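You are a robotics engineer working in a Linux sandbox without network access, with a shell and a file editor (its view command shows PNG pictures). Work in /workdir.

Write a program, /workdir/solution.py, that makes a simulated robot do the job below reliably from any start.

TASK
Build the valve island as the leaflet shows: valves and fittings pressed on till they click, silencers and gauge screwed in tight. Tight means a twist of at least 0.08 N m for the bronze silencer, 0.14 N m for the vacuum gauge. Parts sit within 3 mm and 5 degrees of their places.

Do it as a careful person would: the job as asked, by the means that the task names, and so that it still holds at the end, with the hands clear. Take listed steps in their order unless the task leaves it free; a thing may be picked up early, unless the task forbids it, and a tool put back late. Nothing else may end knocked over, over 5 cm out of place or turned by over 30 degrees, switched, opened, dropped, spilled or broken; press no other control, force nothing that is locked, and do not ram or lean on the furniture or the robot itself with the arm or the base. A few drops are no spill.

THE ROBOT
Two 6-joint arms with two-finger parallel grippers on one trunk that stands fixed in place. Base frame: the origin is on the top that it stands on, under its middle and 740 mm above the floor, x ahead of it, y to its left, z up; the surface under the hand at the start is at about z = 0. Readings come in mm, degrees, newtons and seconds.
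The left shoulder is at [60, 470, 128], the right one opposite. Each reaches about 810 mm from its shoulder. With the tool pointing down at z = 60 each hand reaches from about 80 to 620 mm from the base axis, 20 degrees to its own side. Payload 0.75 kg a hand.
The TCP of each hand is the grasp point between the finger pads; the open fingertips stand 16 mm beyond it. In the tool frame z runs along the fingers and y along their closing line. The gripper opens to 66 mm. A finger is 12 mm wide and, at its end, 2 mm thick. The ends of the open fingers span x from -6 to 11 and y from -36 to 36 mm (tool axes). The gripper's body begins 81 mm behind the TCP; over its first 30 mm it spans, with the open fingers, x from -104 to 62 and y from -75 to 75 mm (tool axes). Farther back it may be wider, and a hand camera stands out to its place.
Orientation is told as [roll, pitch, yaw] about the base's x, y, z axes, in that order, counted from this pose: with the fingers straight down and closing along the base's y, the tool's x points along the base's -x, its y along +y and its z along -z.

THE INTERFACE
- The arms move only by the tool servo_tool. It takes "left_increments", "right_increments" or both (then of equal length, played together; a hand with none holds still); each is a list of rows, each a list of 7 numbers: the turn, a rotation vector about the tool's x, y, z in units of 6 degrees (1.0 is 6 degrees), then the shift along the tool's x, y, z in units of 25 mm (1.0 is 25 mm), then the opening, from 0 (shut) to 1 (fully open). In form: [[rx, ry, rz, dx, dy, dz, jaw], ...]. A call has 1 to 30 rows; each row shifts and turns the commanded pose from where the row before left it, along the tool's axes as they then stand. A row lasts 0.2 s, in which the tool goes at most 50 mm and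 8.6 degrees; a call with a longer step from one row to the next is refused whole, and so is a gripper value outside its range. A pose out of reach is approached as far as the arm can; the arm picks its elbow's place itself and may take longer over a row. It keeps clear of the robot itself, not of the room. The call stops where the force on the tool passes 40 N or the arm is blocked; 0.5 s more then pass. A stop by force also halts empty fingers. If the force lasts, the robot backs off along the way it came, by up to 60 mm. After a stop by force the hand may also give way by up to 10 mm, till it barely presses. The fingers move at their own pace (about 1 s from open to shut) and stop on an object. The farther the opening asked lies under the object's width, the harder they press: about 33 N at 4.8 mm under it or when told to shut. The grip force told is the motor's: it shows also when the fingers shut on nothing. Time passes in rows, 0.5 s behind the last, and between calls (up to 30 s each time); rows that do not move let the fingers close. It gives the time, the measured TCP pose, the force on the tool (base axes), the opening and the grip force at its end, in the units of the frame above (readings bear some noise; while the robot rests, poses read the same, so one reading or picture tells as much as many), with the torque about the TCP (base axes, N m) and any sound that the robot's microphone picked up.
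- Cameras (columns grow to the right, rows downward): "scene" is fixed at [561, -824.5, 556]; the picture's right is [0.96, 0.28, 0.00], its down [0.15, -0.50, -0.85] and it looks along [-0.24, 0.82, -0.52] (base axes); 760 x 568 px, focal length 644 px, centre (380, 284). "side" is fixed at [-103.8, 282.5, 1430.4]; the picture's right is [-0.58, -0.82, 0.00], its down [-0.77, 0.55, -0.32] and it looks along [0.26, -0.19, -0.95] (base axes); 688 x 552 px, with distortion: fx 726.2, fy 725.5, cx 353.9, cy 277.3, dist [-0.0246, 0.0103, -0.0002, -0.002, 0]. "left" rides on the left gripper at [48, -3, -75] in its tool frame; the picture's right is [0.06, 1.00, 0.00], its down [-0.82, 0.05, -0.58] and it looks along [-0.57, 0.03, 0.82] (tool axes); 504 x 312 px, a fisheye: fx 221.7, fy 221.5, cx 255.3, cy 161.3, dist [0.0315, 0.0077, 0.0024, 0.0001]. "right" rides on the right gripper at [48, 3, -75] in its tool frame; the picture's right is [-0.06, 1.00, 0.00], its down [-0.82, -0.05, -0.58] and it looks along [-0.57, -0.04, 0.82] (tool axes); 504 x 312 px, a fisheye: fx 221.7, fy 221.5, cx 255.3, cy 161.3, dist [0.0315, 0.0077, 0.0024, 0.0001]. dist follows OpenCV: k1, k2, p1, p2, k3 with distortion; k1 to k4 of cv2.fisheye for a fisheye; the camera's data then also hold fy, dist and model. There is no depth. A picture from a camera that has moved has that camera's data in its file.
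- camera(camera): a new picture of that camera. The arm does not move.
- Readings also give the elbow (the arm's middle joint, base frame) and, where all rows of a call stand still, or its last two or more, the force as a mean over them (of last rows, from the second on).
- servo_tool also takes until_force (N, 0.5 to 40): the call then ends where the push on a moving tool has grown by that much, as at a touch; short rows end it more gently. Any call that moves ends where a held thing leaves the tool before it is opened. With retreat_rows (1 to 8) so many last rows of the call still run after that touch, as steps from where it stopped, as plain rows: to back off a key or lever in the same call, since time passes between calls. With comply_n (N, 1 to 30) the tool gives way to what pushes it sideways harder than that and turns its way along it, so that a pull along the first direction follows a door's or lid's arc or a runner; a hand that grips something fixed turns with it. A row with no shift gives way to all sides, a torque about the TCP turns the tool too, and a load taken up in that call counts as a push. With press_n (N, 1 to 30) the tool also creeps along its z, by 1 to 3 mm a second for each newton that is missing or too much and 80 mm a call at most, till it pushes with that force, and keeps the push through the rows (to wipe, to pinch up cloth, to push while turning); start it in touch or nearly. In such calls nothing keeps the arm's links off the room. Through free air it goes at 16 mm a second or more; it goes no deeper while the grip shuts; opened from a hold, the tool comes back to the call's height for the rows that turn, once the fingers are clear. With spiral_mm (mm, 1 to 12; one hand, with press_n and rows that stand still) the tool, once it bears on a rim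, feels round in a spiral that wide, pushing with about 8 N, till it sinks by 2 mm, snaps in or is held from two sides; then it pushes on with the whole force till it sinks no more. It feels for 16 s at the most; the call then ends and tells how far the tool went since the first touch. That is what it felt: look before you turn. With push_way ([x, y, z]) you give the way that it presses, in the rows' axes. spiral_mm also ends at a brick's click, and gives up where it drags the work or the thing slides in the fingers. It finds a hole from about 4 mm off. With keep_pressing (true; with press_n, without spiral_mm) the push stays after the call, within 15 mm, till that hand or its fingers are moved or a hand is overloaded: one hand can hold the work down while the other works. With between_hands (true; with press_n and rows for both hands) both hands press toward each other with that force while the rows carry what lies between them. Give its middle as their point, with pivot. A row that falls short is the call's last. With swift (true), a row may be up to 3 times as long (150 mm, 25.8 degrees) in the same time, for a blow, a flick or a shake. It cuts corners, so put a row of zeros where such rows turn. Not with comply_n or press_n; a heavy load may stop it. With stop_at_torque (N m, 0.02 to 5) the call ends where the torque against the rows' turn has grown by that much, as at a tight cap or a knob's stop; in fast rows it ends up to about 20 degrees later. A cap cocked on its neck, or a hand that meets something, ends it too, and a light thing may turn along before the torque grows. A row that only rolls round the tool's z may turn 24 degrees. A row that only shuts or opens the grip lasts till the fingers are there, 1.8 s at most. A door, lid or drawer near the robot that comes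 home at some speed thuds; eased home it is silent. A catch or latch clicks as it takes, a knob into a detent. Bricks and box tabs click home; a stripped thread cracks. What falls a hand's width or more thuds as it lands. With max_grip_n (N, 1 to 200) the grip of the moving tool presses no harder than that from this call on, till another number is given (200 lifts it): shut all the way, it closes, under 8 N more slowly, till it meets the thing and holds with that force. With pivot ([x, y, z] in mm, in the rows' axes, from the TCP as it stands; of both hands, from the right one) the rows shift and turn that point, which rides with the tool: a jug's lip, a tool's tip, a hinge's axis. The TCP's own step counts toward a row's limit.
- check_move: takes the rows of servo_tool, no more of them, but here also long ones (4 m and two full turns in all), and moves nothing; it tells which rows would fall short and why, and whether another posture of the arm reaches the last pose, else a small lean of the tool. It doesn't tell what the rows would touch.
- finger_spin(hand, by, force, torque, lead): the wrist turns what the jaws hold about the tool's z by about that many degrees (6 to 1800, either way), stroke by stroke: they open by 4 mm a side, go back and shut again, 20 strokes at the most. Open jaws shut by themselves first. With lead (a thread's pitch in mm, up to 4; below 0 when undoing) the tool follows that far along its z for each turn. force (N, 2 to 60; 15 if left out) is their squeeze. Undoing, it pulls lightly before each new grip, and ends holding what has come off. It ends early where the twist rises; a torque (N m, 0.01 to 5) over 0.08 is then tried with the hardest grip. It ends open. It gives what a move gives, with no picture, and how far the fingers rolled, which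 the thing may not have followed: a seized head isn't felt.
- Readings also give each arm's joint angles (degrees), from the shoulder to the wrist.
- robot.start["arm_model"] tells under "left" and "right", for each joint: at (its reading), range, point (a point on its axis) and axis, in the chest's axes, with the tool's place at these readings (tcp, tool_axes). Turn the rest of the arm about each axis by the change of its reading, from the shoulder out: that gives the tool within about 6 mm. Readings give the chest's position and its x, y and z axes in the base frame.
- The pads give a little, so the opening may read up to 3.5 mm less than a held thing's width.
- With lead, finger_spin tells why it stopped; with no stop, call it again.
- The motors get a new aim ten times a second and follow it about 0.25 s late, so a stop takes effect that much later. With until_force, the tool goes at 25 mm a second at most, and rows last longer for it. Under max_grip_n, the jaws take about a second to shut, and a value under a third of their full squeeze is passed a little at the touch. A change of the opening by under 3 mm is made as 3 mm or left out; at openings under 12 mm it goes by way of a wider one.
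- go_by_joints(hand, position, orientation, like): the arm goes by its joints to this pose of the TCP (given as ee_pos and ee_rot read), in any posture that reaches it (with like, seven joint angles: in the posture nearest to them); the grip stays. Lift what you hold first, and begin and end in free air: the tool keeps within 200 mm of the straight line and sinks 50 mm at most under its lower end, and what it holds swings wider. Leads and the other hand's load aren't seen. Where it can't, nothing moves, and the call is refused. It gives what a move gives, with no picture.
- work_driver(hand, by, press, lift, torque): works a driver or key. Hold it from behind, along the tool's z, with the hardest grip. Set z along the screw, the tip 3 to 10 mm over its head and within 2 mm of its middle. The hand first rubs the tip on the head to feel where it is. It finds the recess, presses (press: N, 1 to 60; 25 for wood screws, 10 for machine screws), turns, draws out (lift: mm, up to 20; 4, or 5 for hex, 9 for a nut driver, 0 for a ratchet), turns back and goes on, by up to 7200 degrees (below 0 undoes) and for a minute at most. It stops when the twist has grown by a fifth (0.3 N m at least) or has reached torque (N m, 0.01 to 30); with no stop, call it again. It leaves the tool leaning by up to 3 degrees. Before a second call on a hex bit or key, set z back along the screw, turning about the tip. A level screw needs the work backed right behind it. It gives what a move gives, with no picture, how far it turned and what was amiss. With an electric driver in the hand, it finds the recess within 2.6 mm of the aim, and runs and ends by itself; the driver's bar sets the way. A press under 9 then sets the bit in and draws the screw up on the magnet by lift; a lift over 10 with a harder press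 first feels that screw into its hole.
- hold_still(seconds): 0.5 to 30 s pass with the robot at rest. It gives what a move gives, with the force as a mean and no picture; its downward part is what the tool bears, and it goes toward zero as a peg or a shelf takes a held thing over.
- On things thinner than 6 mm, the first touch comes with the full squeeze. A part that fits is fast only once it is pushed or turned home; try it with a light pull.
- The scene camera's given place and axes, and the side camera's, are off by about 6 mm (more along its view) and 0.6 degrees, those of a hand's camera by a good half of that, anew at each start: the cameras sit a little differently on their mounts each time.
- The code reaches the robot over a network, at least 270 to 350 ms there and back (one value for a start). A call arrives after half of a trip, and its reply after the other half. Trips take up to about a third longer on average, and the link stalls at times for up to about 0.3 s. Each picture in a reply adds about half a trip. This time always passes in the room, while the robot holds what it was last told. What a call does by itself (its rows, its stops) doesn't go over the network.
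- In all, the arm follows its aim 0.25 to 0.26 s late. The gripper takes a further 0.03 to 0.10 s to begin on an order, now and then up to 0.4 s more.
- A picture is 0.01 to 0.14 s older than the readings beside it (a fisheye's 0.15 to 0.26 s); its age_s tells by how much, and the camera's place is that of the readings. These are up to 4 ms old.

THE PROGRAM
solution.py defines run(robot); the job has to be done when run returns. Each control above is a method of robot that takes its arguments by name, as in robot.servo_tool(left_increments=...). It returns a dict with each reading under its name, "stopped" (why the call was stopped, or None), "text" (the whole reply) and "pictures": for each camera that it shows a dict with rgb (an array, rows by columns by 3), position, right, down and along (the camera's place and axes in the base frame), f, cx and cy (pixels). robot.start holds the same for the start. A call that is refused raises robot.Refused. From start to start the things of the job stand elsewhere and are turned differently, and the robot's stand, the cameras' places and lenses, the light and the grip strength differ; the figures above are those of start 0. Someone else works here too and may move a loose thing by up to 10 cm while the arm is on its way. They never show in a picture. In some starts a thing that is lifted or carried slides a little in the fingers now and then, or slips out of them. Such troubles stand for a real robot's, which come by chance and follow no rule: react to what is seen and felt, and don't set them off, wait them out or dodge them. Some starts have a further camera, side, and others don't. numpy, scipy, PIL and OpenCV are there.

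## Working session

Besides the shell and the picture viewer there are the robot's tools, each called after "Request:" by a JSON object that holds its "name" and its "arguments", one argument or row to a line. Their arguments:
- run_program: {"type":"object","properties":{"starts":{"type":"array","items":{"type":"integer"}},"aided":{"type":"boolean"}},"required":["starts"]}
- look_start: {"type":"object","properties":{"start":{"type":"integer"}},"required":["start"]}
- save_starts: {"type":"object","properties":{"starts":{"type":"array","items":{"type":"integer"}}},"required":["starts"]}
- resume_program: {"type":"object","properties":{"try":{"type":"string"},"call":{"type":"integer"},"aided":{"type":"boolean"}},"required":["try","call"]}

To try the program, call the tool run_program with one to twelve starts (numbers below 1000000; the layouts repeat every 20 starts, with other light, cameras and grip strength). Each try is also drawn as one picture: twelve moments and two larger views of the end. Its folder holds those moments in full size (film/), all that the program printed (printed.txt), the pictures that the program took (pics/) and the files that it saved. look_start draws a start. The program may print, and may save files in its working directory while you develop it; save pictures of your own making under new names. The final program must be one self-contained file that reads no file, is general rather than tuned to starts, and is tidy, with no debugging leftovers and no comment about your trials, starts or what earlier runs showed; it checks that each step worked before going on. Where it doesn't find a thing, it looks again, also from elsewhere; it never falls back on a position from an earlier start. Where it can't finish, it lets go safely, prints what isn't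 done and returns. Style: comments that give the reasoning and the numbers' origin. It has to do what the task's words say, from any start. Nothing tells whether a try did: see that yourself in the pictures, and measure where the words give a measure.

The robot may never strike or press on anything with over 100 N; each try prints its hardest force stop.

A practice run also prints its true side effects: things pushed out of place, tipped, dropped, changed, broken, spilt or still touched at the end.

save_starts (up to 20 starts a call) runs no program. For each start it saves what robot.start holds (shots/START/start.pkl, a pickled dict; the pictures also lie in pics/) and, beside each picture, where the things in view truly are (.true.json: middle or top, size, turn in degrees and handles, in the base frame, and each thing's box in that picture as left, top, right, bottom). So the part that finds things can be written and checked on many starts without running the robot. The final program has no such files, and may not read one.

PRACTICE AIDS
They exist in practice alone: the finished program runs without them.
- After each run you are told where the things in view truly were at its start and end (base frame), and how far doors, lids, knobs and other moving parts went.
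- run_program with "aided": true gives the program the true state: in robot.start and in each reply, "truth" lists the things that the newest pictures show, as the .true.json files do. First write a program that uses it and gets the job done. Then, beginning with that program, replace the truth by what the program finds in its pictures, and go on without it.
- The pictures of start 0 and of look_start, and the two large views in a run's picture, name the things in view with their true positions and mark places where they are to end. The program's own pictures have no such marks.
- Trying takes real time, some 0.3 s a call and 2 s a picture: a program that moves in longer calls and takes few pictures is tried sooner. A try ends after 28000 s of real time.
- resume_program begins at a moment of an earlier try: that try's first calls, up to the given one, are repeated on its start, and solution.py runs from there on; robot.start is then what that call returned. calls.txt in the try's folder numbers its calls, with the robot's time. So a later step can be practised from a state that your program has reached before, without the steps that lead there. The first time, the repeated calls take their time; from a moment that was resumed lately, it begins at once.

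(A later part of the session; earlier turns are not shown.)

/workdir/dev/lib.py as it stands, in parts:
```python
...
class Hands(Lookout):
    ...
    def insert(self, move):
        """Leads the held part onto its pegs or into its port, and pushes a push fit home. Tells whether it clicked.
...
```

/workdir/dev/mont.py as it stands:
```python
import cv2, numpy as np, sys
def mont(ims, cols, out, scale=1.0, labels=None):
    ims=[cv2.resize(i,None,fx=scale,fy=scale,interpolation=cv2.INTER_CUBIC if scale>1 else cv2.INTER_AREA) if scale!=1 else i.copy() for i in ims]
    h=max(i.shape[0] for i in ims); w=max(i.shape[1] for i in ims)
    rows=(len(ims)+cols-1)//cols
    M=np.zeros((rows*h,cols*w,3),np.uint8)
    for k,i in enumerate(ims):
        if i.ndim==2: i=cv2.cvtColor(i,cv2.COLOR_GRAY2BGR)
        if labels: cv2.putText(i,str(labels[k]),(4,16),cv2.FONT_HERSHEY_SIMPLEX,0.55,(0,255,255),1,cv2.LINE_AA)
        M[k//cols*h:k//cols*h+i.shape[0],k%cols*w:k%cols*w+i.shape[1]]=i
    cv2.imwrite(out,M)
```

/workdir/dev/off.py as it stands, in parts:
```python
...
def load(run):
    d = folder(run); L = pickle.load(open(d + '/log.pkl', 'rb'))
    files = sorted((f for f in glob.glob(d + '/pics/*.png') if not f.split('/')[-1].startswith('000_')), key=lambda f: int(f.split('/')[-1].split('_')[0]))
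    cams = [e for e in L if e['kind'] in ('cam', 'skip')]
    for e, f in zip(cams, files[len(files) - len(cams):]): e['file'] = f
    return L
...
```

```bash
cd /workdir && cat tmp/q6.py; ls runs | tail -12; python3 tmp/q6.py 022 2>&1 | tail -60
```

```text
import re,glob,sys,numpy as np
np.set_printoptions(suppress=True, linewidth=200, precision=1)
def nums(s): return np.array([float(x) for x in re.findall(r'-?\d+\.?\d*(?:e-?\d+)?',s)])
for f in sorted(glob.glob('runs/%s_*/printed.txt'%sys.argv[1])):
    L=open(f).read().split('\n')
    for i,l in enumerate(L):
        if l.startswith('PRESS sol'):
            back=L[:i][::-1]
            t0=next(x for x in back if 'TRUE' in x); seen0=next(x for x in back if 'on seat' in x); mv=next(x for x in back if x.startswith('MOVE'))
            ins=next(x for x in back if x.strip().startswith('push'))
            j=next(k for k in range(i,len(L)) if 'TRUE' in L[k]); P=[x for x in L[i:j] if x.strip().startswith('push')]
            seen=[x for x in L[i:j] if 'on seat' in x][-1]
            a=nums(ins); p=nums(P[-1]); w=l.split(); m=mv.split()
            print(f[14:16],w[3],'ins',m[4][0],m[8],mv.split('leans')[1].split(']')[0].split()[-1],a[1:3],a[4:7],'T',t0.split()[-1],nums(seen0)[5:7],'| press',w[4][0],w[8],p[1:4],p[4:7],'T',L[j].split()[-1],nums(seen)[5:7])
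021_start50
021_start51
022_start52
022_start53
022_start54
022_start55
022_start56
022_start57
022_start58
022_start59
022_start60
022_start61
52 0 ins r 56.0 50. [ 0.2 -1.4] [ 8.2  9.2 23.2] T 5 [0.3 4.5] | press l 10 [-0.2  0.8 -0.3] [ 4.5 -5.1 27.8] T 0 [ 0.  -0.6]
52 1 ins r 56.0 50. [ 0.9 -0.8] [10.5  9.6 24.5] T 3 [-2.   0.5] | press r 10 [ 0.1 -1.4 -0.9] [ 5.5  6.  31.8] T 9 [-5.3  6.3]
52 1 ins r 56.0 10. [0.2 0.3] [ 9.  12.1 23.7] T 1 [1.5 0.9] | press r 10 [-0.2 -0.2  1.6] [ 3.1  3.  25.2] T 0 [1.  0.7]
52 2 ins r 56.0 60. [ 0.9 -0.8] [ 7.   6.8 21.4] T 1 [ 0.6 -0.1] | press r 0 [-0.1 -0.2  2.2] [ 4.6  4.8 24.5] T 0 [1.3 0. ]
52 3 ins r 56.0 50. [ 0.2 -0.3] [ 8.5  8.  22.6] T 0 [ 1.3 -1.4] | press r 0 [-0.   0.   0.8] [ 3.1  2.8 24.3] T 0 [0.9 0.6]
53 0 ins r 56.0 50. [-0.1 -0.5] [ 5.7  8.2 21.3] T 1 [0.6 1.4] | press l 10 [-0.1  0.2  0.5] [ 6.4 -7.6 26.9] T 2 [-0.1 -1. ]
53 1 ins r 56.0 40. [ 0.2 -0.8] [ 9.3 10.8 20. ] T 1 [ 0.9 -0.5] | press l 20 [-0.3  0.8 -0.1] [ 6.4 -5.7 24.1] T 4 [ 1.1 -3.9]
53 1 ins r 56.0 40. [-0.3  0.8] [ 6.4 -5.7 24.1] T 4 [ 1.1 -3.9] | press l 20 [-0.2  0.2 -0. ] [  6.3 -11.   30.5] T 1 [ 0.6 -1.3]
53 2 ins r 56.0 50. [-0.2 -1. ] [ 7.   7.5 20.6] T 1 [ 1.4 -0. ] | press r 10 [-0.2 -0.1  1.1] [ 6.1  8.2 27.2] T 0 [ 0.6 -0.1]
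53 3 ins r 56.0 50. [-0.5 -0.3] [ 8.8  9.3 20.2] T 0 [ 1.1 -0.6] | press r 0 [-0.   0.2  0.8] [ 4.9  5.2 31.6] T 0 [0.6 2.9]
54 0 ins r 56.0 50. [ 0.6 -1. ] [ 7.7 14.1 22.4] T 1 [0.5 1. ] | press l 0 [-0.3  0.1  0.7] [ 4.2 -6.1 24.4] T 0 [ 0.7 -0.1]
54 1 ins r 56.0 50. [ 0.1 -0.9] [ 8.1 14.9 20.7] T 1 [0.3 0.9] | press l 0 [-0.2  0.2  0.6] [ 2.6 -4.3 26.7] T 0 [0.2 2.5]
54 2 ins r 56.0 50. [ 0.2 -2.5] [ 6.2  5.8 24.5] T 3 [0.9 1.3] | press l 10 [-0.1  0.4  1.1] [ 6.  -7.8 31. ] T 0 [0.3 0.1]
54 3 ins r 56.0 50. [ 0.5 -0.4] [ 5.9  3.9 21. ] T 0 [ 1.2 -0.9] | press r 0 [-0.1 -0.3  0.3] [ 3.   4.9 25. ] T 0 [ 0.3 -0.4]
55 0 ins r 56.0 40. [-0. -2.] [10.8 13.4 20. ] T 1 [0.2 1. ] | press r 20 [-0.3 -0.3  0.8] [ 5.6  4.9 24.3] T 0 [ 0.2 -0.4]
55 1 ins r 56.0 50. [ 0.3 -0.8] [ 5.2  5.2 21.4] T 1 [ 0.8 -1.1] | press r 10 [-0.1 -0.   0.8] [ 5.7  7.7 27.4] T 0 [1.6 0. ]
55 2 ins r 56.0 50. [ 0.2 -0.8] [ 7.6  6.3 21.8] T 1 [ 0.9 -1.7] | press r 0 [-0.1  0.   1. ] [ 3.6  3.6 25.4] T 0 [0.7 0.8]
55 3 ins r 56.0 50. [ 0.1 -0.8] [ 8.   4.5 23.3] T 1 [ 1.3 -0.7] | press r 0 [-0.1 -0.1  1.1] [ 5.5  6.3 26.6] T 0 [ 0.9 -0.4]
56 0 ins r 56.0 50. [-0.2 -1.4] [ 7.5  8.4 25.1] T 7 [-0.3  0.4] | press l 10 [-0.4  2.  -0. ] [ 3.2 -2.3 24.4] T 0 [ 0.2 -0.1]
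56 1 ins r 56.0 40. [ 0.3 -0.9] [10.2 11.1 22.6] T 1 [ 0.6 -0.7] | press r 10 [-0.  -0.3  0.9] [ 5.2  6.8 26.8] T 0 [0.5 0.5]
56 2 ins r 56.0 50. [0.1 0. ] [ 8.4 10.6 20.3] T 2 [-0.3  1.8] | press r 0 [-0.1 -0.3 -0.4] [ 4.6  4.1 27.6] T 0 [-0.3 -0.7]
56 3 ins r 56.0 50. [-1. -0.] [ 9.1  9.4 24. ] T 0 [1.  1.8] | press r 0 [ 0.  -0.1  0.7] [ 2.6  3.4 24.2] T 0 [1.1 1.2]
57 0 ins r 56.0 50. [ 0.5 -1.8] [ 5.7 11.3 19. ] T 5 [0.1 4. ] | press l 0 [-0.1  0.6 -0.8] [ 3.5 -1.8 27.6] T 0 [ 0.5 -2. ]
57 1 ins r 56.0 40. [ 0.2 -1.2] [ 7.2 10.  21. ] T 0 [1.6 3.2] | press l 0 [-0.1 -0.1 -1.6] [ 1.5 -1.7 25.1] T 0 [ 0.6 -0.4]
57 2 ins r 56.0 50. [ 0.3 -2. ] [ 5.5  8.4 20.2] T 3 [0.3 0.9] | press l 0 [-0.1  0.6  0.4] [ 4.1 -4.6 26. ] T 0 [ 0.3 -1.1]
57 3 ins r 56.0 50. [ 0.4 -3.1] [ 6.3  9.5 24.3] T 7 [-1.2  6.1] | press l 0 [-0.1  1.7 -1.3] [ 3.9 -4.4 28.5] T 0 [-0.  -0.3]
58 0 ins r 56.0 40. [ 0.1 -0.4] [10.1 13.7 23.8] T 1 [ 0.4 -1. ] | press l 10 [0.  0.5 1.9] [ 5.9 -8.3 27.6] T 2 [ 0.2 -1. ]
58 1 ins r 56.0 50. [ 0.7 -2.4] [ 8.   7.7 23.7] T 5 [0.3 1.6] | press r 10 [-0.3 -0.   1.4] [ 4.9  6.9 27.7] T 5 [0.8 2.2]
58 2 ins r 56.0 50. [ 0. -1.] [ 8.9  9.7 20.6] T 1 [ 1.  -0.9] | press r 0 [-0.2 -0.1 -0.1] [ 5.2  6.2 26.8] T 0 [1.4 0.1]
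58 3 ins r 56.0 0. [-0.3  0.2] [ 7.7  8.2 19. ] T 2 [1.1 1.1] | press r 0 [-0.1  0.   1. ] [ 5.2  4.9 28.6] T 0 [0.7 0.3]
59 0 ins l 56.0 0. [ 0.3 -0. ] [  7.5 -10.2  22.1] T 1 [-0. -0.] | press l 0 [-0.1 -0.1  1.3] [ 4.2 -3.2 25.5] T 0 [ 1.  -0.6]
59 1 ins r 56.0 50. [ 0.5 -0.3] [ 6.5 12.7 20.7] T 1 [-0.  2.] | press l 0 [-0.3 -0.1 -0.3] [ 4.8 -6.5 25.6] T 0 [ 0.3 -0.2]
59 2 ins r 56.0 60. [-0.3 -0.3] [10.5 16.  25.8] T 0 [1.5 1.7] | press l 0 [ 0.  -0.1  0.3] [ 2.7 -3.9 29. ] T 0 [0.3 2.5]
59 3 ins r 56.0 50. [ 0.2 -1. ] [ 8.9 11.4 21.7] T 0 [ 1.2 -1.2] | press r 10 [-0.1 -0.1  0.1] [ 5.7  9.1 27.8] T 0 [-0.  0.]
60 0 ins r 56.0 50. [ 0.1 -0.8] [ 9.4 13.7 23. ] T 1 [0.1 1.5] | press l 0 [-0.1  0.   0.9] [ 6.5 -5.7 26.3] T 1 [ 0.1 -1.4]
60 1 ins r 56.0 50. [ 0.2 -0.9] [ 7.8 10.4 19. ] T 0 [1.3 0.7] | press l 0 [-0.1  0.1  0.7] [ 5.  -3.7 25.5] T 0 [0.2 0.2]
60 2 ins r 56.0 50. [ 0.2 -0.7] [ 9.8 10.2 23.6] T 0 [0.8 1. ] | press l 10 [-0.2  0.6  1.4] [ 5.2 -5.9 31.9] T 0 [0.7 0.9]
60 3 ins r 56.0 40. [ 0.2 -1.2] [ 8.8  8.9 22.4] T 0 [ 1.9 -0.8] | press r 20 [-0.1 -0.  -0.1] [ 4.5  7.4 27.8] T 0 [0.4 2.7]
61 0 ins l 56.0 0. [0.3 0.2] [ 6.9 -6.1 16.7] T 1 [0.4 0.1] | press l 0 [-0.1 -0.1  1.3] [ 4.5 -4.4 32.5] T 0 [0.2 0.3]
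61 1 ins r 56.0 50. [-0.2 -1.2] [10.  14.5 23.6] T 2 [0.6 0.1] | press l 0 [-0.   0.1  0.6] [ 5.  -4.2 29. ] T 1 [ 0.6 -0.4]
61 2 ins r 56.0 50. [ 0.7 -1.4] [12.5 14.2 27.3] T 1 [0.9 0.8] | press l 10 [-0.1  0.4  0.3] [ 4.6 -6.3 24.4] T 0 [0.1 0. ]
61 3 ins r 56.0 50. [ 0.  -0.7] [ 9.5 12.2 21.2] T 2 [1.5 0.2] | press l 20 [-0.1  0.3  0.9] [ 5.1 -5.8 26.3] T 0 [ 1.1 -0.4]
```

```bash
cd /workdir && for s in 52 53 54 55 56 57 58 59 60 61; do echo == $s; grep -E 'Trouble|STOP|Giving|Not done|built|Error|no click|cpu' runs/022_start$s/printed.txt | cut -c1-170; done
```

```text
== 52
    no click [ 0.33  0.75  3.51 -0.05  0.31 -0.89]
Trouble: a solenoid valve is not on its seat.
The valve island is built.
cpu 296.457482907 clock 2330.4
== 53
Trouble: a solenoid valve is not right down.
The valve island is built.
cpu 286.356814175 clock 2239.5
== 54
Trouble: a push-in fitting has turned too far in the fingers.
The valve island is built.
cpu 298.85396792 clock 2371.4
== 55
Trouble: a push-in fitting is not where it was.
The valve island is built.
cpu 279.632507739 clock 2120.6
== 56
The valve island is built.
cpu 238.691824492 clock 2121.4
== 57
Trouble: a solenoid valve is not where it was.
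Trouble: the fingers met something beside a bronze silencer.
The valve island is built.
cpu 348.590877856 clock 2563.3
== 58
   STOP ['clock: 1075.3', 'stopped in row 5 (right hand): the held thing left the tool; the commanded pose is now the measured one'] [-1.8 -1.1 -1. ]
Trouble: the arm was stopped on its way.
   STOP ['clock: 1424.4', 'stopped in row 9 (left hand): the held thing left the tool; the commanded pose is now the measured one'] [0.4 0.3 0.6]
Trouble: the arm was stopped on its way.
The valve island is built.
cpu 257.716426276 clock 2172.2
== 59
    no click [-0.51  0.49  3.06 -0.56  9.38 -1.04]
Trouble: a solenoid valve is not on its seat.
Trouble: a solenoid valve is not where it was.
   STOP ['clock: 1613.2', 'stopped in row 11 (left hand): the held thing left the tool; the commanded pose is now the measured one'] [0.  0.7 0. ]
Trouble: the arm was stopped on its way.
   STOP ['clock: 1939.0', 'stopped in row 8 (right hand): the held thing left the tool; the commanded pose is now the measured one'] [ 0.  -0.2  0.2]
Trouble: the arm was stopped on its way.
   STOP ['clock: 2108.7', 'stopped in row 13 (left hand): the held thing left the tool; the commanded pose is now the measured one'] [-1.3  1.7 -0.9]
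Trouble: the arm was stopped on its way.
The valve island is built.
cpu 423.963152978 clock 2687.2
== 60
Trouble: the fingers met something beside a bronze silencer.
Trouble: the manifold block is not where it was.
The valve island is built.
cpu 263.637937492 clock 2107.4
== 61
The valve island is built.
cpu 289.574445329 clock 2332.0
```

```bash
cd /workdir && for s in 57 60; do echo == $s; grep -n -B22 -A14 'met something' runs/022_start$s/printed.txt | cut -c1-170; done
```

```text
== 57
514-    lower [0.19 0.12 1.7 ] [-1.   2.   7.2]
515-    lower [0.24 0.01 1.55] [-6.2  5.8 13.2]
516-    push 10 [0.04 0.2  1.49] [-1.7  0.9 10.2] set()
517-    push 15 [0.01 0.1  1.42] [-0.8  0.9 12.4] set()
518-    push 19 [-0.04  0.03  1.4 ] [-2.4  2.8 16. ] set()
519-    push 22 [-0.05  0.09  1.21] [ 0.9 -0.6 19.3] set()
520-    push 25 [-0.06  0.21  1.06] [ 0.8  0.1 22.3] set()
521-      heard snap in ['bear', 'push', 'insert'] 1945.9
522-    push 28 [0.02 0.54 0.26] [ 0.3 -0.3 25.5] {'snap'}
523-    block 0.78 [-1.01 -1.17 -0.03 -0.17  0.1   0.04]
524-    on seat push-in fitting 1 0.88 [-0.57  0.09  1.   -0.26 -0.06 -1.46]
525-    TRUE glance [337.0, 164.0, 41.0] tilt 0
526-  [call 1020 pic 219]
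527-    examine bronze silencer 0.76 [ 257.99 -157.     18.31] 3.4
528-      near right tray 0.53 [-1.57 -0.17 -0.  ]
529-MOVE bronze silencer 0 left seat cost 9.9 19 31 leans [38. 50.] t 1967.1
530-      route (14, 18, 4, 20) 0 20 0
531-    hover 0.6 1.5
532-      funnel [ 0.18  0.83 -0.62] [-0.26  0.06 -0.19]
533-    lower [ 0.06  0.85 20.2 ] [-0.2  3.7 -0.4] snap
534-    lower [-0.38 -1.58 17.53] [-1.4  3.9  0.8] snap
535-    lower [ 0.75 -2.95 18.69] [0.6 0.8 0.6] snap
536:Trouble: the fingers met something beside a bronze silencer.
537-  [call 1065 pic 233]
538-    examine bronze silencer 0.83 [ 257.15 -158.63   17.47] 0.3
539-      near right tray 0.7 [-0.02 -0.47 -0.56]
540-MOVE bronze silencer 0 left seat cost 15.5 19 31 leans [29. 60.] t 2014.3
541-      route (14, 18, 4, 20) 0 20 0
542-    hover 1.07 2.2
543-      funnel [-0.27  0.93 -2.13] [ 0.72 -0.81  0.08]
544-    lower [ 0.23 -1.76  6.83] [-1.2  3.8  0.4] snap
545-    lower [-0.24 -0.6  -0.08] [ 1.6 -7.1  0.7] snap
546-    shut 18.5 19 [-0.36 -0.58  0.06]
547-    in hand 1.05 [ 0.22  0.02 -0.68] tilt 1.0 18.5
548-      route (14, 18, 4, 20) 0 20 1
549-    in hand 0.94 [0.05 0.12 0.45] tilt 2.1 18.5
550-    block 0.86 [ 0.24  0.61 -0.62 -0.03  0.02 -0.03]
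== 60
406-    lower [-0.01 -0.32  2.94] [-1.5 -5.4  1.3]
407-    lower [ 0.2  -0.04  3.19] [-4.  -6.4  3.7]
408-    lower [0.01 0.07 1.72] [-4.4 -4.8  3.9]
409-    lower [0.07 0.01 1.63] [-6.9 -7.4  9.1]
410-    push 10 [-0.1  -0.11  1.52] [ 1.4  1.8 10.2] set()
411-    push 15 [-0.16 -0.22  1.36] [ 0.5  3.5 16.2] set()
412-    push 19 [-0.15 -0.09  1.33] [ 1.1  3.2 19. ] set()
413-    push 22 [-0.06 -0.3   1.23] [ 1.   3.9 21.6] set()
414-      heard snap in ['bear', 'push', 'insert'] 1405.7
415-    push 25 [-0.28 -0.4   0.33] [ 5.   9.1 22.4] {'snap'}
416-    block 0.67 [-0.98  0.34 -0.04  0.08 -0.02  0.04]
417-    on seat push-in fitting 1 0.86 [ 0.59 -0.1   1.15  0.13  0.24  0.16]
418-    TRUE glance [362.0, 107.0, 41.0] tilt 0
419-  [call 785 pic 157]
420-    examine bronze silencer 0.89 [ 310.03 -170.47   17.61] 0.8
421-      near right tray 0.72 [ 0.29 -0.49 -0.72]
422-      near bronze silencer 0.8 1.1
423-MOVE bronze silencer 0 left seat cost 10.4 19 31 leans [42. 50.] t 1348.5
424-    hover 0.71 2.4
425-      funnel [ 0.23  0.88 -1.07] [0.34 0.35 0.16]
426-    lower [ 0.62  0.   11.  ] [-1.6  5.1  1.3] snap
427-    lower [ 1.03 -1.61 10.46] [ 0.4 -1.4  0.8] snap
428:Trouble: the fingers met something beside a bronze silencer.
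429-    follow block 0.72 [0.41 0.32 0.13 0.23 0.47 0.07]
430-  [call 829 pic 171]
431-    examine bronze silencer 0.91 [ 310.26 -170.21   17.97] 2.3
432-      near right tray 0.77 [ 0.16  0.54 -1.04]
433-      near bronze silencer 0.65 1.7
434-MOVE bronze silencer 0 left seat cost 13.7 19 31 leans [39. 50.] t 1465.5
435-    hover 0.7 2.0
436-      funnel [-0.66  0.92 -1.07] [0.18 0.24 0.1 ]
437-    lower [-1.06  0.74  5.5 ] [-3.6  5.4  0.6] snap
438-    lower [-0.81  0.1  -0.35] [-3.2  5.6  1.3] snap
439-    shut 18.1 19 [ 0.12 -1.11  0.04]
440-    in hand 0.78 [-0.41 -0.13 -0.08] tilt 0.5 18.1
441-    in hand 0.63 [-0.09 -0.27  0.25] tilt 0.6 18.1
442-    block 0.92 [ 0.48  0.42 -0.03  0.03  0.06  0.01]
```

```bash
cd /workdir && grep -n -B14 -A14 'block is not where' runs/022_start60/printed.txt | cut -c1-170; echo; grep -n -B18 -A14 'turned too far' runs/022_start54/printed.txt | cut -c1-170
```

```text
482-    lower [0.71 0.6  4.15] [-0.5  1.6  1.6] snap
483-    lower [-0.21 -0.09  0.85] [ 1.1 -0.3  2.3] snap
484-    shut 18.5 19 [-0.16 -0.19  0.78]
485-    in hand 1.04 [-0.47  0.06  1.  ] tilt 1.3 18.5
486-    in hand 0.94 [-0.15 -0.08  0.5 ] tilt 1.4 18.5
487-      block wide 0.48 0.31 [ 4.42  8.09 -0.08 -0.03 -0.01  1.14]
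488-    block 0.48 [-0.29  0.88  0.28 -0.01 -0.04  0.04]
489-      funnel [-0.8   0.09 -0.12] [0.42 1.26 0.04]
490-    lower [-0.05 -0.52  4.58] [-3.8 -4.6  0.8]
491-    lower [-0.16 -0.55  4.16] [-5.9 -8.7 11.9]
492-    lower [-0.17 -0.55  4.18] [ -9.2 -14.1  11.9]
493-      block wide 0.4 0.4 [18.62 10.97 -0.31 -0.06  0.02 -2.97]
494-    block 0.4 [ 0.23  0.62  0.2   0.   -0.02  0.02]
495-    TRUE glance [368.0, 163.0, 53.0] tilt 0
496:Trouble: the manifold block is not where it was.
497-    follow block 0.79 [-0.54 -0.28 -0.63  0.04 -0.01 -0.02]
498-  [call 970 pic 198]
499-    block 0.82 [-0.06  0.23 -0.32 -0.02  0.03 -0.04]
500-    on seat bronze silencer 2 0.87 [ 0.62  0.85  2.73  1.04 -0.84 28.92]
501-    TRUE inspect [368.0, 163.0, 53.0] tilt 0
502-  [call 974 pic 200]
503-    block 0.78 [ 0.19  0.45 -0.07  0.03 -0.   -0.01]
504-      funnel [0.13 0.11 0.63] [-0.2  -0.08 -0.1 ]
505-SCREW bronze silencer left 320 [ 0.02  0.41 -0.24] t 1796.4
506-    stroke 320 18.5 0.01 [-0.66  0.37 -2.29] [ 2.2 -3.   5.1]
507-    back -0.04 [-0.14 -0.08 -1.47]
508-    stroke 320 18.5 0.03 [ 0.07 -0.02 -2.51] [ 1.8 -2.7  0.4]
509-    back 0.01 [ 0.46 -0.1  -0.27]
510-    stroke 320 18.5 0.0 [ 0.4  -0.11 -2.5 ] [ 0.3 -1.8  0. ]

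418-    lower [ 0.67 -0.18  1.13] [-0.3  4.7  6.4] snap
419-    lower [ 1.1  -1.82  1.04] [0.1 0.8 9.5] snap
420-    lower [ 1.05 -1.83  1.13] [ 2.7 -4.1  1.9] snap
421-    lower [ 0.72 -1.5   1.16] [ 2.4 -5.5  3.3] snap
422-    set 0.5988869984165319 [ 2.4 -5.5  3.3]
423-  [call 799 pic 170]
424-    examine push-in fitting 0.9 [227.54  -7.34   8.71] 7.0
425-MOVE push-in fitting 3 right seat cost 12.3 16 28 leans [40. 50.] t 1149.0
426-    hover 1.0 1.1
427-      funnel [-0.01 -0.5  -0.02] [-0.21  0.02 -0.2 ]
428-    lower [ 0.19 -0.32  7.33] [0.7 0.1 1.9]
429-    lower [ 0.15 -1.01  3.62] [ 0.3 -0.1  0.4]
430-    lower [-0.21 -0.61 -0.09] [-1.  -3.8  3. ]
431-    shut 14.5 16 [-1.7   0.5   0.11]
432-    in hand 0.97 [-0.01  0.11  0.27] tilt 0.7 14.5
433-      route (14, 18, 4, 20) 0 70 0
434-    in hand 0.83 [0.42 0.05 0.44] tilt 5.5 14.5
435-    block 0.78 [ 0.16 -0.1   0.05 -0.01  0.04 -0.  ]
436:Trouble: a push-in fitting has turned too far in the fingers.
437-      route (14, 18, 4, 20) 40 0 0
438-    in hand 0.93 [-0.1   0.   -0.17] tilt 4.3 14.5
439-    lower [-0.3  -0.15  2.08] [0.  0.1 1.3]
440-    lower [-0.61 -0.47 -0.  ] [-0.3 -1.7  2.6]
441-    set 0.25714041092385287 [-0.3 -1.7  2.6]
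442-    follow block 0.74 [ 0.03 -0.03 -0.31  0.15 -0.08 -0.07]
443-  [call 854 pic 186]
444-    examine push-in fitting 0.7 [218.96  -6.25   6.2 ] 4.2
445-MOVE push-in fitting 3 right seat cost 11.2 16 28 leans [32. 50.] t 1575.3
446-    hover 1.0 1.4
447-      funnel [ 0.32  0.52 -0.38] [ 0.14 -0.11 -0.  ]
448-    lower [1.32 0.08 8.18] [ 0.4 -0.1  1.3]
449-    lower [ 1.86 -0.65  3.7 ] [0.6 0.4 0.9]
450-    lower [ 0.56 -0.03  0.32] [ 0.5 -6.6  9.7]
```

```bash
cd /workdir && cat > tmp/q10.py <<'E'
import sys; sys.path.insert(0,'dev')
from off import *
L=load(sys.argv[1]); t0,t1=float(sys.argv[2]),float(sys.argv[3])
for e in L:
    if e['kind']=='call' and t0<=e['reply']['clock']<=t1 and ('descend' in e['tag'] or 'funnel' in e['tag']):
        h=e['h']; print(e['reply']['clock'],e['tag'][1:3],h,e['q'].round(1),(e['q']-e['command']).round(2),e['reply'][h+'_contact_force'])
E
python3 tmp/q10.py 022_start57 1967 2000; echo; python3 tmp/q10.py 022_start60 1410 1445
```

```text
1992.3 ['funnel', 'pick'] left [ 80.6  53.2  45.9 -32.6  60.6  60.8] [-0.18  0.6   0.48  0.37 -0.17 -0.14] [-0.4, 4.7, -0.2]
1995.1 ['follow', 'funnel'] left [ 72.7  37.4  80.2 -20.2  11.9  78.9] [ -8.02 -15.24  34.78  12.77 -48.89  17.95] [0.2, -0.7, 1.2]
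1996.4 ['nudge', 'funnel'] left [ 72.7  37.5  80.1 -19.3  11.4  78.1] [ 0.01  0.63 -0.09 -0.   -0.12  0.31] [-0.9, 3.2, 0.1]
1997.7 ['nudge', 'funnel'] left [ 72.7  37.9  80.3 -21.9  11.   80.6] [ 0.02  0.77  0.84 -1.43 -0.32  1.4 ] [0.6, -0.5, 1.0]
1999.0 ['nudge', 'funnel'] left [ 72.7  38.   81.1 -24.2  10.3  83.1] [ 0.13  0.51  0.62 -2.63 -0.25  2.78] [-0.4, -0.9, 1.6]
```

```bash
cd /workdir && python3 tmp/q10.py 022_start57 1967 2012; echo; python3 tmp/q10.py 022_start60 1410 1465
```

```text
1992.3 ['funnel', 'pick'] left [ 80.6  53.2  45.9 -32.6  60.6  60.8] [-0.18  0.6   0.48  0.37 -0.17 -0.14] [-0.4, 4.7, -0.2]
1995.1 ['follow', 'funnel'] left [ 72.7  37.4  80.2 -20.2  11.9  78.9] [ -8.02 -15.24  34.78  12.77 -48.89  17.95] [0.2, -0.7, 1.2]
1996.4 ['nudge', 'funnel'] left [ 72.7  37.5  80.1 -19.3  11.4  78.1] [ 0.01  0.63 -0.09 -0.   -0.12  0.31] [-0.9, 3.2, 0.1]
1997.7 ['nudge', 'funnel'] left [ 72.7  37.9  80.3 -21.9  11.   80.6] [ 0.02  0.77  0.84 -1.43 -0.32  1.4 ] [0.6, -0.5, 1.0]
1999.0 ['nudge', 'funnel'] left [ 72.7  38.   81.1 -24.2  10.3  83.1] [ 0.13  0.51  0.62 -2.63 -0.25  2.78] [-0.4, -0.9, 1.6]
2000.1 ['nudge', 'funnel'] left [ 72.9  38.2  80.8 -23.3  10.6  82.2] [-0.05  0.58 -0.12  0.29  0.61 -0.27] [-1.5, 3.9, 0.6]
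2001.4 ['nudge', 'descend'] left [ 72.9  38.8  80.6 -24.3  10.7  83.3] [-0.21  0.95  0.51  0.65  0.36 -0.74] [-0.2, 3.7, -0.4]
2002.9 ['nudge', 'descend'] left [ 73.   39.4  80.3 -24.5  10.1  83.6] [-0.22  1.06  0.21  1.57  0.15 -1.56] [-1.4, 3.9, 0.8]
2004.2 ['nudge', 'descend'] left [ 73.   39.5  80.4 -28.1   9.4  87.1] [-0.23  0.65  0.48 -0.96 -0.18  0.86] [0.6, 0.8, 0.6]

1447.5 ['funnel', 'pick'] left [ 60.4  54.3  45.4  34.6  54.  -57.5] [ 0.07  0.46  0.23 -0.11  0.27  0.1 ] [-0.3, -0.4, 1.4]
1449.3 ['follow', 'funnel'] left [ 61.4  54.2  44.4  29.5  54.  -52.9] [ 1.06  0.4  -0.75 -5.24  0.28  4.62] [1.8, -1.0, 1.4]
1450.5 ['nudge', 'funnel'] left [ 61.4  54.2  45.3  29.9  53.4 -53.4] [-0.1   0.6   0.2  -0.17 -0.13  0.22] [1.8, -3.0, -0.3]
1451.7 ['nudge', 'funnel'] left [ 61.6  54.2  46.5  30.5  52.2 -54.3] [-0.    2.55  0.35  0.08 -0.37 -0.22] [0.5, -0.7, 0.7]
1452.7 ['nudge', 'funnel'] left [ 61.6  55.   45.5  30.3  52.8 -54.2] [-0.17  1.23 -0.81 -0.18  0.66 -0.06] [-3.9, 6.1, -0.1]
1453.7 ['nudge', 'funnel'] left [ 61.5  55.   45.4  30.2  53.  -54.1] [ 0.03  0.85  0.24 -0.2   0.58 -0.01] [-3.1, 6.1, 0.2]
1454.9 ['nudge', 'descend'] left [ 61.5  55.4  44.9  30.2  53.1 -54.1] [ 0.01  1.12  0.45 -0.04  0.1  -0.18] [-1.6, 5.1, 1.3]
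1456.1 ['nudge', 'descend'] left [ 61.5  55.5  45.1  30.6  52.3 -54.7] [-0.07  0.77  0.7   0.23 -0.29 -0.42] [0.4, -1.4, 0.8]
```

```bash
cd /workdir && cat src/h_plan*
```

```text
# ---------------------------------------------------------------- choosing grips

AZIMUTHS = np.array([rot_z(angle) for angle in range(0, 360, 15)])
REGRIP = 5.0        # what a further move costs, on the scale of rate()


def way_out(tools):
    """The steepest way up on which the open fingers slide past what lies between them."""
    closing = tools[..., :3, 1]
    return unit(UP - closing * closing[..., 2:])


def hover_height(room, tools, gap, load=None, least=25):
    """How far above each pose the hand is free to swing. Beside a wall or the robot's post no height is enough."""
    heights = -room.spare(tools, gap, Room.HOVER, load)
    return np.maximum(least, np.where(heights < 200, heights, 70))


def rate(arm, tools, widths, room, least=25):
    """What it costs to grip or let go at each tool pose (inf where it can't be done), and its grade of clearance."""
    lean = angle_between(tools[..., :3, 2], -UP)
    tilt = np.degrees(np.arcsin(np.clip(np.abs(tools[..., 2, 1]), 0, 1)))       # of the closing line
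    q = arm.joints_for(tools)
    usable = (lean < 62) & (tilt < 40) & room.allows(arm, q)
    grades = np.zeros(usable.shape, int)
    for width in np.unique(widths):
        these = usable & (widths == width)
        grades[these] = room.grade(tools[these], width)
        these &= grades > 0
        hover = raised(tools[these], hover_height(room, tools[these], opening(width, 4), least=least) + 5)
        grades[these] *= room.allows(arm, arm.joints_for(hover)) & room.clear(hover, opening(width, 4), Room.HOVER)
    # Beside tight room, what costs is a tool that leans far, a stretched or folded arm, and joints near their limits.
    cost = (np.array([np.inf, 11, 6, 2, 0])[grades] + (lean / 45) ** 4 + (lean / 45) ** 2 + (tilt / 12) ** 2
            + np.maximum(50 - q[..., 2], 0) / 8 + np.maximum(q[..., 2] - 135, 0) / 6 + np.maximum(q[..., 2] - FOLDED, 0)
            + np.maximum(q[..., 4] - 112, 0) / 8 + np.maximum(30 - q[..., 4], 0) / 8 + (q[..., 3] / 80) ** 2 + (q[..., 5] / 160) ** 4)
    for failed in arm.failures:
        cost += 4 * ((np.linalg.norm(tools[..., :3, 3] - failed[:3, 3], axis=-1) < 12)
                     & ((tools[..., :3, :3] * failed[:3, :3]).sum((-1, -2)) > 2.85))        # within 22 degrees
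    return np.where(grades > 0, cost, np.inf), grades


def rate_grips(arm, kind, pose, room, least=25):
    """The cost, tool pose and grade of each of a kind's grips with the part at pose.

    A round part can be gripped from any side, and the best side is taken.
    """
    tools = pose @ (AZIMUTHS if kind.is_round else AZIMUTHS[:1])[:, None] @ kind.grips
    cost, grades = rate(arm, tools, kind.widths, room, least)
    side, index = cost.argmin(0), np.arange(len(kind.grips))
    return cost[side, index] + kind.costs, tools[side, index], grades[side, index]


def resting_poses(kind, spots):
    return [kind.tidy(shift(*spot) @ rot_z(yaw) @ rest) for spot in spots for rest in kind.rests for yaw in range(0, 360, 30)]


class Move:
    """One pick and place.

    held is the part's pose in the tool's frame and goal its pose at the end, on the seat or on the bench. cost is that
    of the whole chain of moves that this one begins.
    """

    def __init__(self, part, arm, width, gap, held, goal, to_seat, cost):
        self.part, self.arm, self.width, self.gap = part, arm, width, gap
        self.held, self.goal, self.to_seat, self.cost = held, goal, to_seat, cost

    @property
    def load(self):
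        return apply(self.held, self.part.kind.skin)

    def aim(self, goals, room):
        """Takes the best of some goals for the part as it is held now. Tells whether any of them can be reached."""
        kind = self.part.kind
        helds = self.held @ (AZIMUTHS if kind.is_round else kind.twins)
        cost, grades = rate(self.arm, raised(np.array(goals)[:, None] @ np.linalg.inv(helds), kind.drop), self.width, room,
                            kind.travel + 18 if self.to_seat else 25)
        best = np.unravel_index(cost.argmin(), cost.shape)
        if np.isfinite(cost[best]):
            self.goal, self.held, self.gap = goals[best[0]], helds[best[1]], opening(self.width, grades[best])
        return np.isfinite(cost[best])


def plan_move(arms, part, seat, room, spots):
    """The first move of the cheapest chain that takes a part to a seat, by way of rests on the bench's free spots.

    With no seat, the part only goes to one of the spots.
    """
    def node(pose, lift, least=25, further=0):
        costs, tools, grades = zip(*(rate_grips(arm, kind, raised(pose, lift), room, least) for arm in arms))
        return lift, np.ravel(np.add(costs, further)), np.concatenate(tools), np.concatenate(grades)

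    kind = part.kind
    nodes = [node(kind.tidy(part.pose), room.sunk(apply(part.pose, kind.skin)))]
    if not np.isfinite(nodes[0][1]).any():
        return None
    if seat is not None:
        nodes += [node(seat @ twin, kind.drop, kind.travel + 18, kind.fitting_costs) for twin in kind.twins if twin[2, 2] > 0]
    seats = len(nodes)
    if min([(nodes[0][1] + entry[1]).min() for entry in nodes[1:]], default=np.inf) > REGRIP + 2:
        nodes += [node(pose, kind.drop / 2) for pose in resting_poses(kind, spots)]
    costs = np.array([entry[1] for entry in nodes])
    hops = np.array([(cost + costs).min(1) for cost in costs]) + REGRIP
    np.fill_diagonal(hops, np.inf)
    hops[:, 0] = np.inf
    to_go = np.full(len(nodes), np.inf)
    to_go[1:None if seat is None else seats] = 0
    for _ in range(3):
        to_go = np.minimum(to_go, (hops + to_go).min(1))
    if not np.isfinite(to_go[0]):
        return None
    following = (hops[0] + to_go).argmin()
    index = (costs[0] + costs[following]).argmin()
    (sunk, _, picks, grades), (lift, _, puts, _) = nodes[0], nodes[following]
    held, width = inverse(picks[index]) @ raised(part.pose, sunk), kind.widths[index % len(kind.grips)]
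    return Move(part, arms[index // len(kind.grips)], width, opening(width, grades[index]), held,
                raised(puts[index], -lift) @ held, following < seats, to_go[0])
```

```bash
cd /workdir && time python3 tmp/tilt_data.py 022_start52 022_start53 022_start54 022_start55 022_start56 022_start57 022_start58 022_start59 022_start60 022_start61 2>&1 | cut -c1-150 > tmp/tilt_out.txt; grep ' g 1 ' tmp/tilt_out.txt
```

```text
52 g 1 0 true 5 1.7 | old 2.6 top 3.4 m 0.90 | new 2.9 top 3.3 m 0.92 [-6.  -2.2  2.9  2.9  4.6]
52 g 1 1 true 3 0.1 | old -1.5 top 0.4 m 0.85 | new 0.3 top 0.2 m 1.01 [0.1 0.3 0.3 0.2 6.7]
52 g 1 1 true 1 1.0 | old 1.0 top 0.2 m 1.00 | new 0.7 top 0.3 m 0.99 [0.3 0.4 0.6 0.6 0.7]
52 g 1 2 true 1 0.3 | old -0.1 top -0.1 m 0.86 | new 0.4 top -0.0 m 0.98 [-5.9  0.4  0.4  0.4  1.8]
52 g 1 3 true 0 0.7 | old -1.4 top 0.4 m 0.90 | new 0.3 top 0.3 m 0.93 [-5.4  0.2  0.3  0.3  5.9]
53 g 1 0 true 1 0.3 | old 1.4 top -0.0 m 1.03 | new -2.0 top -1.8 m 1.04 [-2.  -1.9  0.3  1.1  1.2]
53 g 1 1 true 1 0.3 | old -0.5 top 0.7 m 0.91 | new -0.1 top 0.6 m 0.95 [-3.2 -2.9 -0.1  2.9  4.4]
53 g 1 2 true 1 0.3 | old -0.0 top 0.6 m 0.95 | new 0.5 top 0.4 m 1.01 [-5.8  0.4  0.4  0.5  4. ]
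53 g 1 3 true 0 0.3 | old -0.6 top 0.3 m 1.03 | new -0.2 top 0.1 m 1.00 [-6.8 -0.2 -0.2 -0.1  4.1]
54 g 1 0 true 1 -0.2 | old 1.0 top 0.5 m 1.00 | new 0.7 top 0.5 m 1.01 [0.6 0.6 0.7 0.7 0.8]
54 g 1 1 true 1 0.3 | old 0.9 top 0.1 m 1.05 | new 0.6 top 0.3 m 1.04 [0.3 0.3 0.4 0.4 0.6]
54 g 1 2 true 3 0.7 | old 1.3 top 2.6 m 0.80 | new 2.6 top 2.6 m 0.91 [-7.8 -1.7  2.6  2.6  2.6]
54 g 1 3 true 0 0.1 | old -0.9 top 0.7 m 0.88 | new 0.8 top 0.6 m 0.96 [-3.8  0.7  0.8  0.8  4.5]
55 g 1 0 true 1 -0.4 | old 1.0 top 0.6 m 1.04 | new -1.9 top -1.8 m 1.08 [-1.9 -1.9 -0.9  1.1  1.2]
55 g 1 1 true 1 -0.4 | old -1.1 top 0.4 m 0.95 | new -0.4 top -0.0 m 0.93 [-2.  -0.4 -0.3 -0.3  3.5]
55 g 1 2 true 1 -0.3 | old -1.7 top 0.7 m 0.80 | new 0.6 top 0.6 m 0.97 [-5.6  0.6  0.6  0.6  3.6]
55 g 1 3 true 1 -0.3 | old -0.7 top 0.4 m 1.02 | new -0.4 top 0.1 m 0.95 [-6.5 -0.4 -0.4 -0.3  4.2]
56 g 1 0 true 7 2.7 | old 6.8 top 5.2 m 0.95 | new 6.1 top 5.4 m 0.90 [-3.1  6.1  6.3  6.3  6.2]
56 g 1 1 true 1 0.7 | old -0.7 top 0.4 m 0.98 | new 0.3 top 0.7 m 0.87 [-4.5 -2.1  0.3  3.3  4.3]
56 g 1 2 true 2 0.7 | old 1.8 top -0.5 m 1.05 | new -0.1 top -0.6 m 0.99 [-0.1 -0.  -0.1  0.1  0.6]
56 g 1 3 true 0 0.7 | old 1.8 top 0.1 m 1.06 | new 0.7 top 0.1 m 1.02 [0.7 0.8 0.7 0.8 0.9]
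57 g 1 0 true 5 2.2 | old 4.4 top 3.3 m 0.85 | new 4.4 top 4.0 m 0.84 [-0.9  3.4  4.1  4.3  4.4]
57 g 1 1 true 0 0.3 | old 3.3 top 2.1 m 1.07 | new 2.6 top 1.8 m 1.01 [-3.   2.6  2.6  2.6  3.6]
57 g 1 2 true 3 1.5 | old 0.9 top 2.9 m 0.87 | new 3.5 top 3.1 m 1.02 [-7.6 -3.9  3.2  3.2  3.5]
57 g 1 3 true 7 2.7 | old -1.4 top 0.0 m 0.49 | new 5.0 top 5.5 m 0.91 [-7.9 -1.5  1.7  5.   5.7]
58 g 1 0 true 1 0.3 | old -1.0 top 0.0 m 1.00 | new -0.8 top -0.0 m 1.01 [-3.4 -0.8 -0.5 -0.3  4.8]
58 g 1 1 true 5 2.3 | old 1.5 top 3.0 m 0.86 | new 3.3 top 3.6 m 0.82 [-5.8 -3.8  3.2  3.2  3.3]
58 g 1 2 true 1 0.3 | old -0.9 top 0.8 m 0.91 | new 0.6 top 0.6 m 0.90 [-6.8  0.3  0.3  0.6  3.8]
58 g 1 3 true 2 0.3 | old 1.1 top 1.1 m 0.94 | new 1.5 top 0.9 m 1.00 [-8.   1.4  1.5  1.5  2.4]
59 g 1 0 true 8 3.3 | old 5.4 top 5.0 m 0.89 | new 5.5 top 5.4 m 0.91 [-6.   5.5  6.   7.   7.6]
59 g 1 0 true 1 -0.7 | old -0.0 top -0.5 m 1.00 | new -0.2 top -0.5 m 1.00 [-0.4 -0.3 -0.2 -0.2  7.4]
59 g 1 1 true 1 0.6 | old 2.0 top 0.5 m 1.03 | new 1.1 top 0.4 m 0.99 [1.1 1.2 1.1 1.2 1.4]
59 g 1 2 true 0 -0.3 | old 1.7 top 0.2 m 1.00 | new 0.2 top 0.1 m 0.97 [0.2 0.3 0.3 0.6 1.6]
59 g 1 3 true 0 -0.1 | old -1.2 top 0.6 m 0.92 | new 0.4 top 0.5 m 0.99 [-4.9  0.4  0.2  0.4  4.3]
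60 g 1 0 true 1 -0.4 | old 1.5 top 0.4 m 1.04 | new 0.6 top 0.1 m 1.04 [0.3 0.6 0.7 0.7 0.9]
60 g 1 1 true 0 -0.4 | old 0.6 top 0.9 m 0.90 | new 0.7 top 0.6 m 0.93 [-5.3  0.7  0.8  0.8  3.9]
60 g 1 2 true 0 -0.3 | old 1.0 top 1.2 m 0.96 | new 1.0 top 1.0 m 0.99 [-12.4   1.    1.    1.1   3.1]
60 g 1 3 true 0 -0.3 | old -0.8 top 0.8 m 0.89 | new 0.5 top 0.8 m 0.92 [-6.3  0.2  0.5  3.2  6.3]
61 g 1 0 true 1 -0.3 | old 0.1 top -0.1 m 1.01 | new 0.0 top -0.0 m 1.01 [-6.4 -0.   0.   0.   7.4]
61 g 1 1 true 2 0.7 | old 0.1 top 1.5 m 1.00 | new 1.3 top 1.4 m 1.01 [-6.4  1.   1.3  1.1  3.1]
61 g 1 2 true 1 0.7 | old 0.8 top 0.8 m 1.02 | new 0.8 top 0.7 m 1.02 [-6.3  0.7  0.8  0.7  6.1]
61 g 1 3 true 2 0.7 | old 0.2 top 1.0 m 0.95 | new 0.5 top 0.9 m 0.97 [-7.7  0.5  0.5  0.5  5.1]
real	0m37.695s
user	0m37.670s
sys	0m0.231s
```

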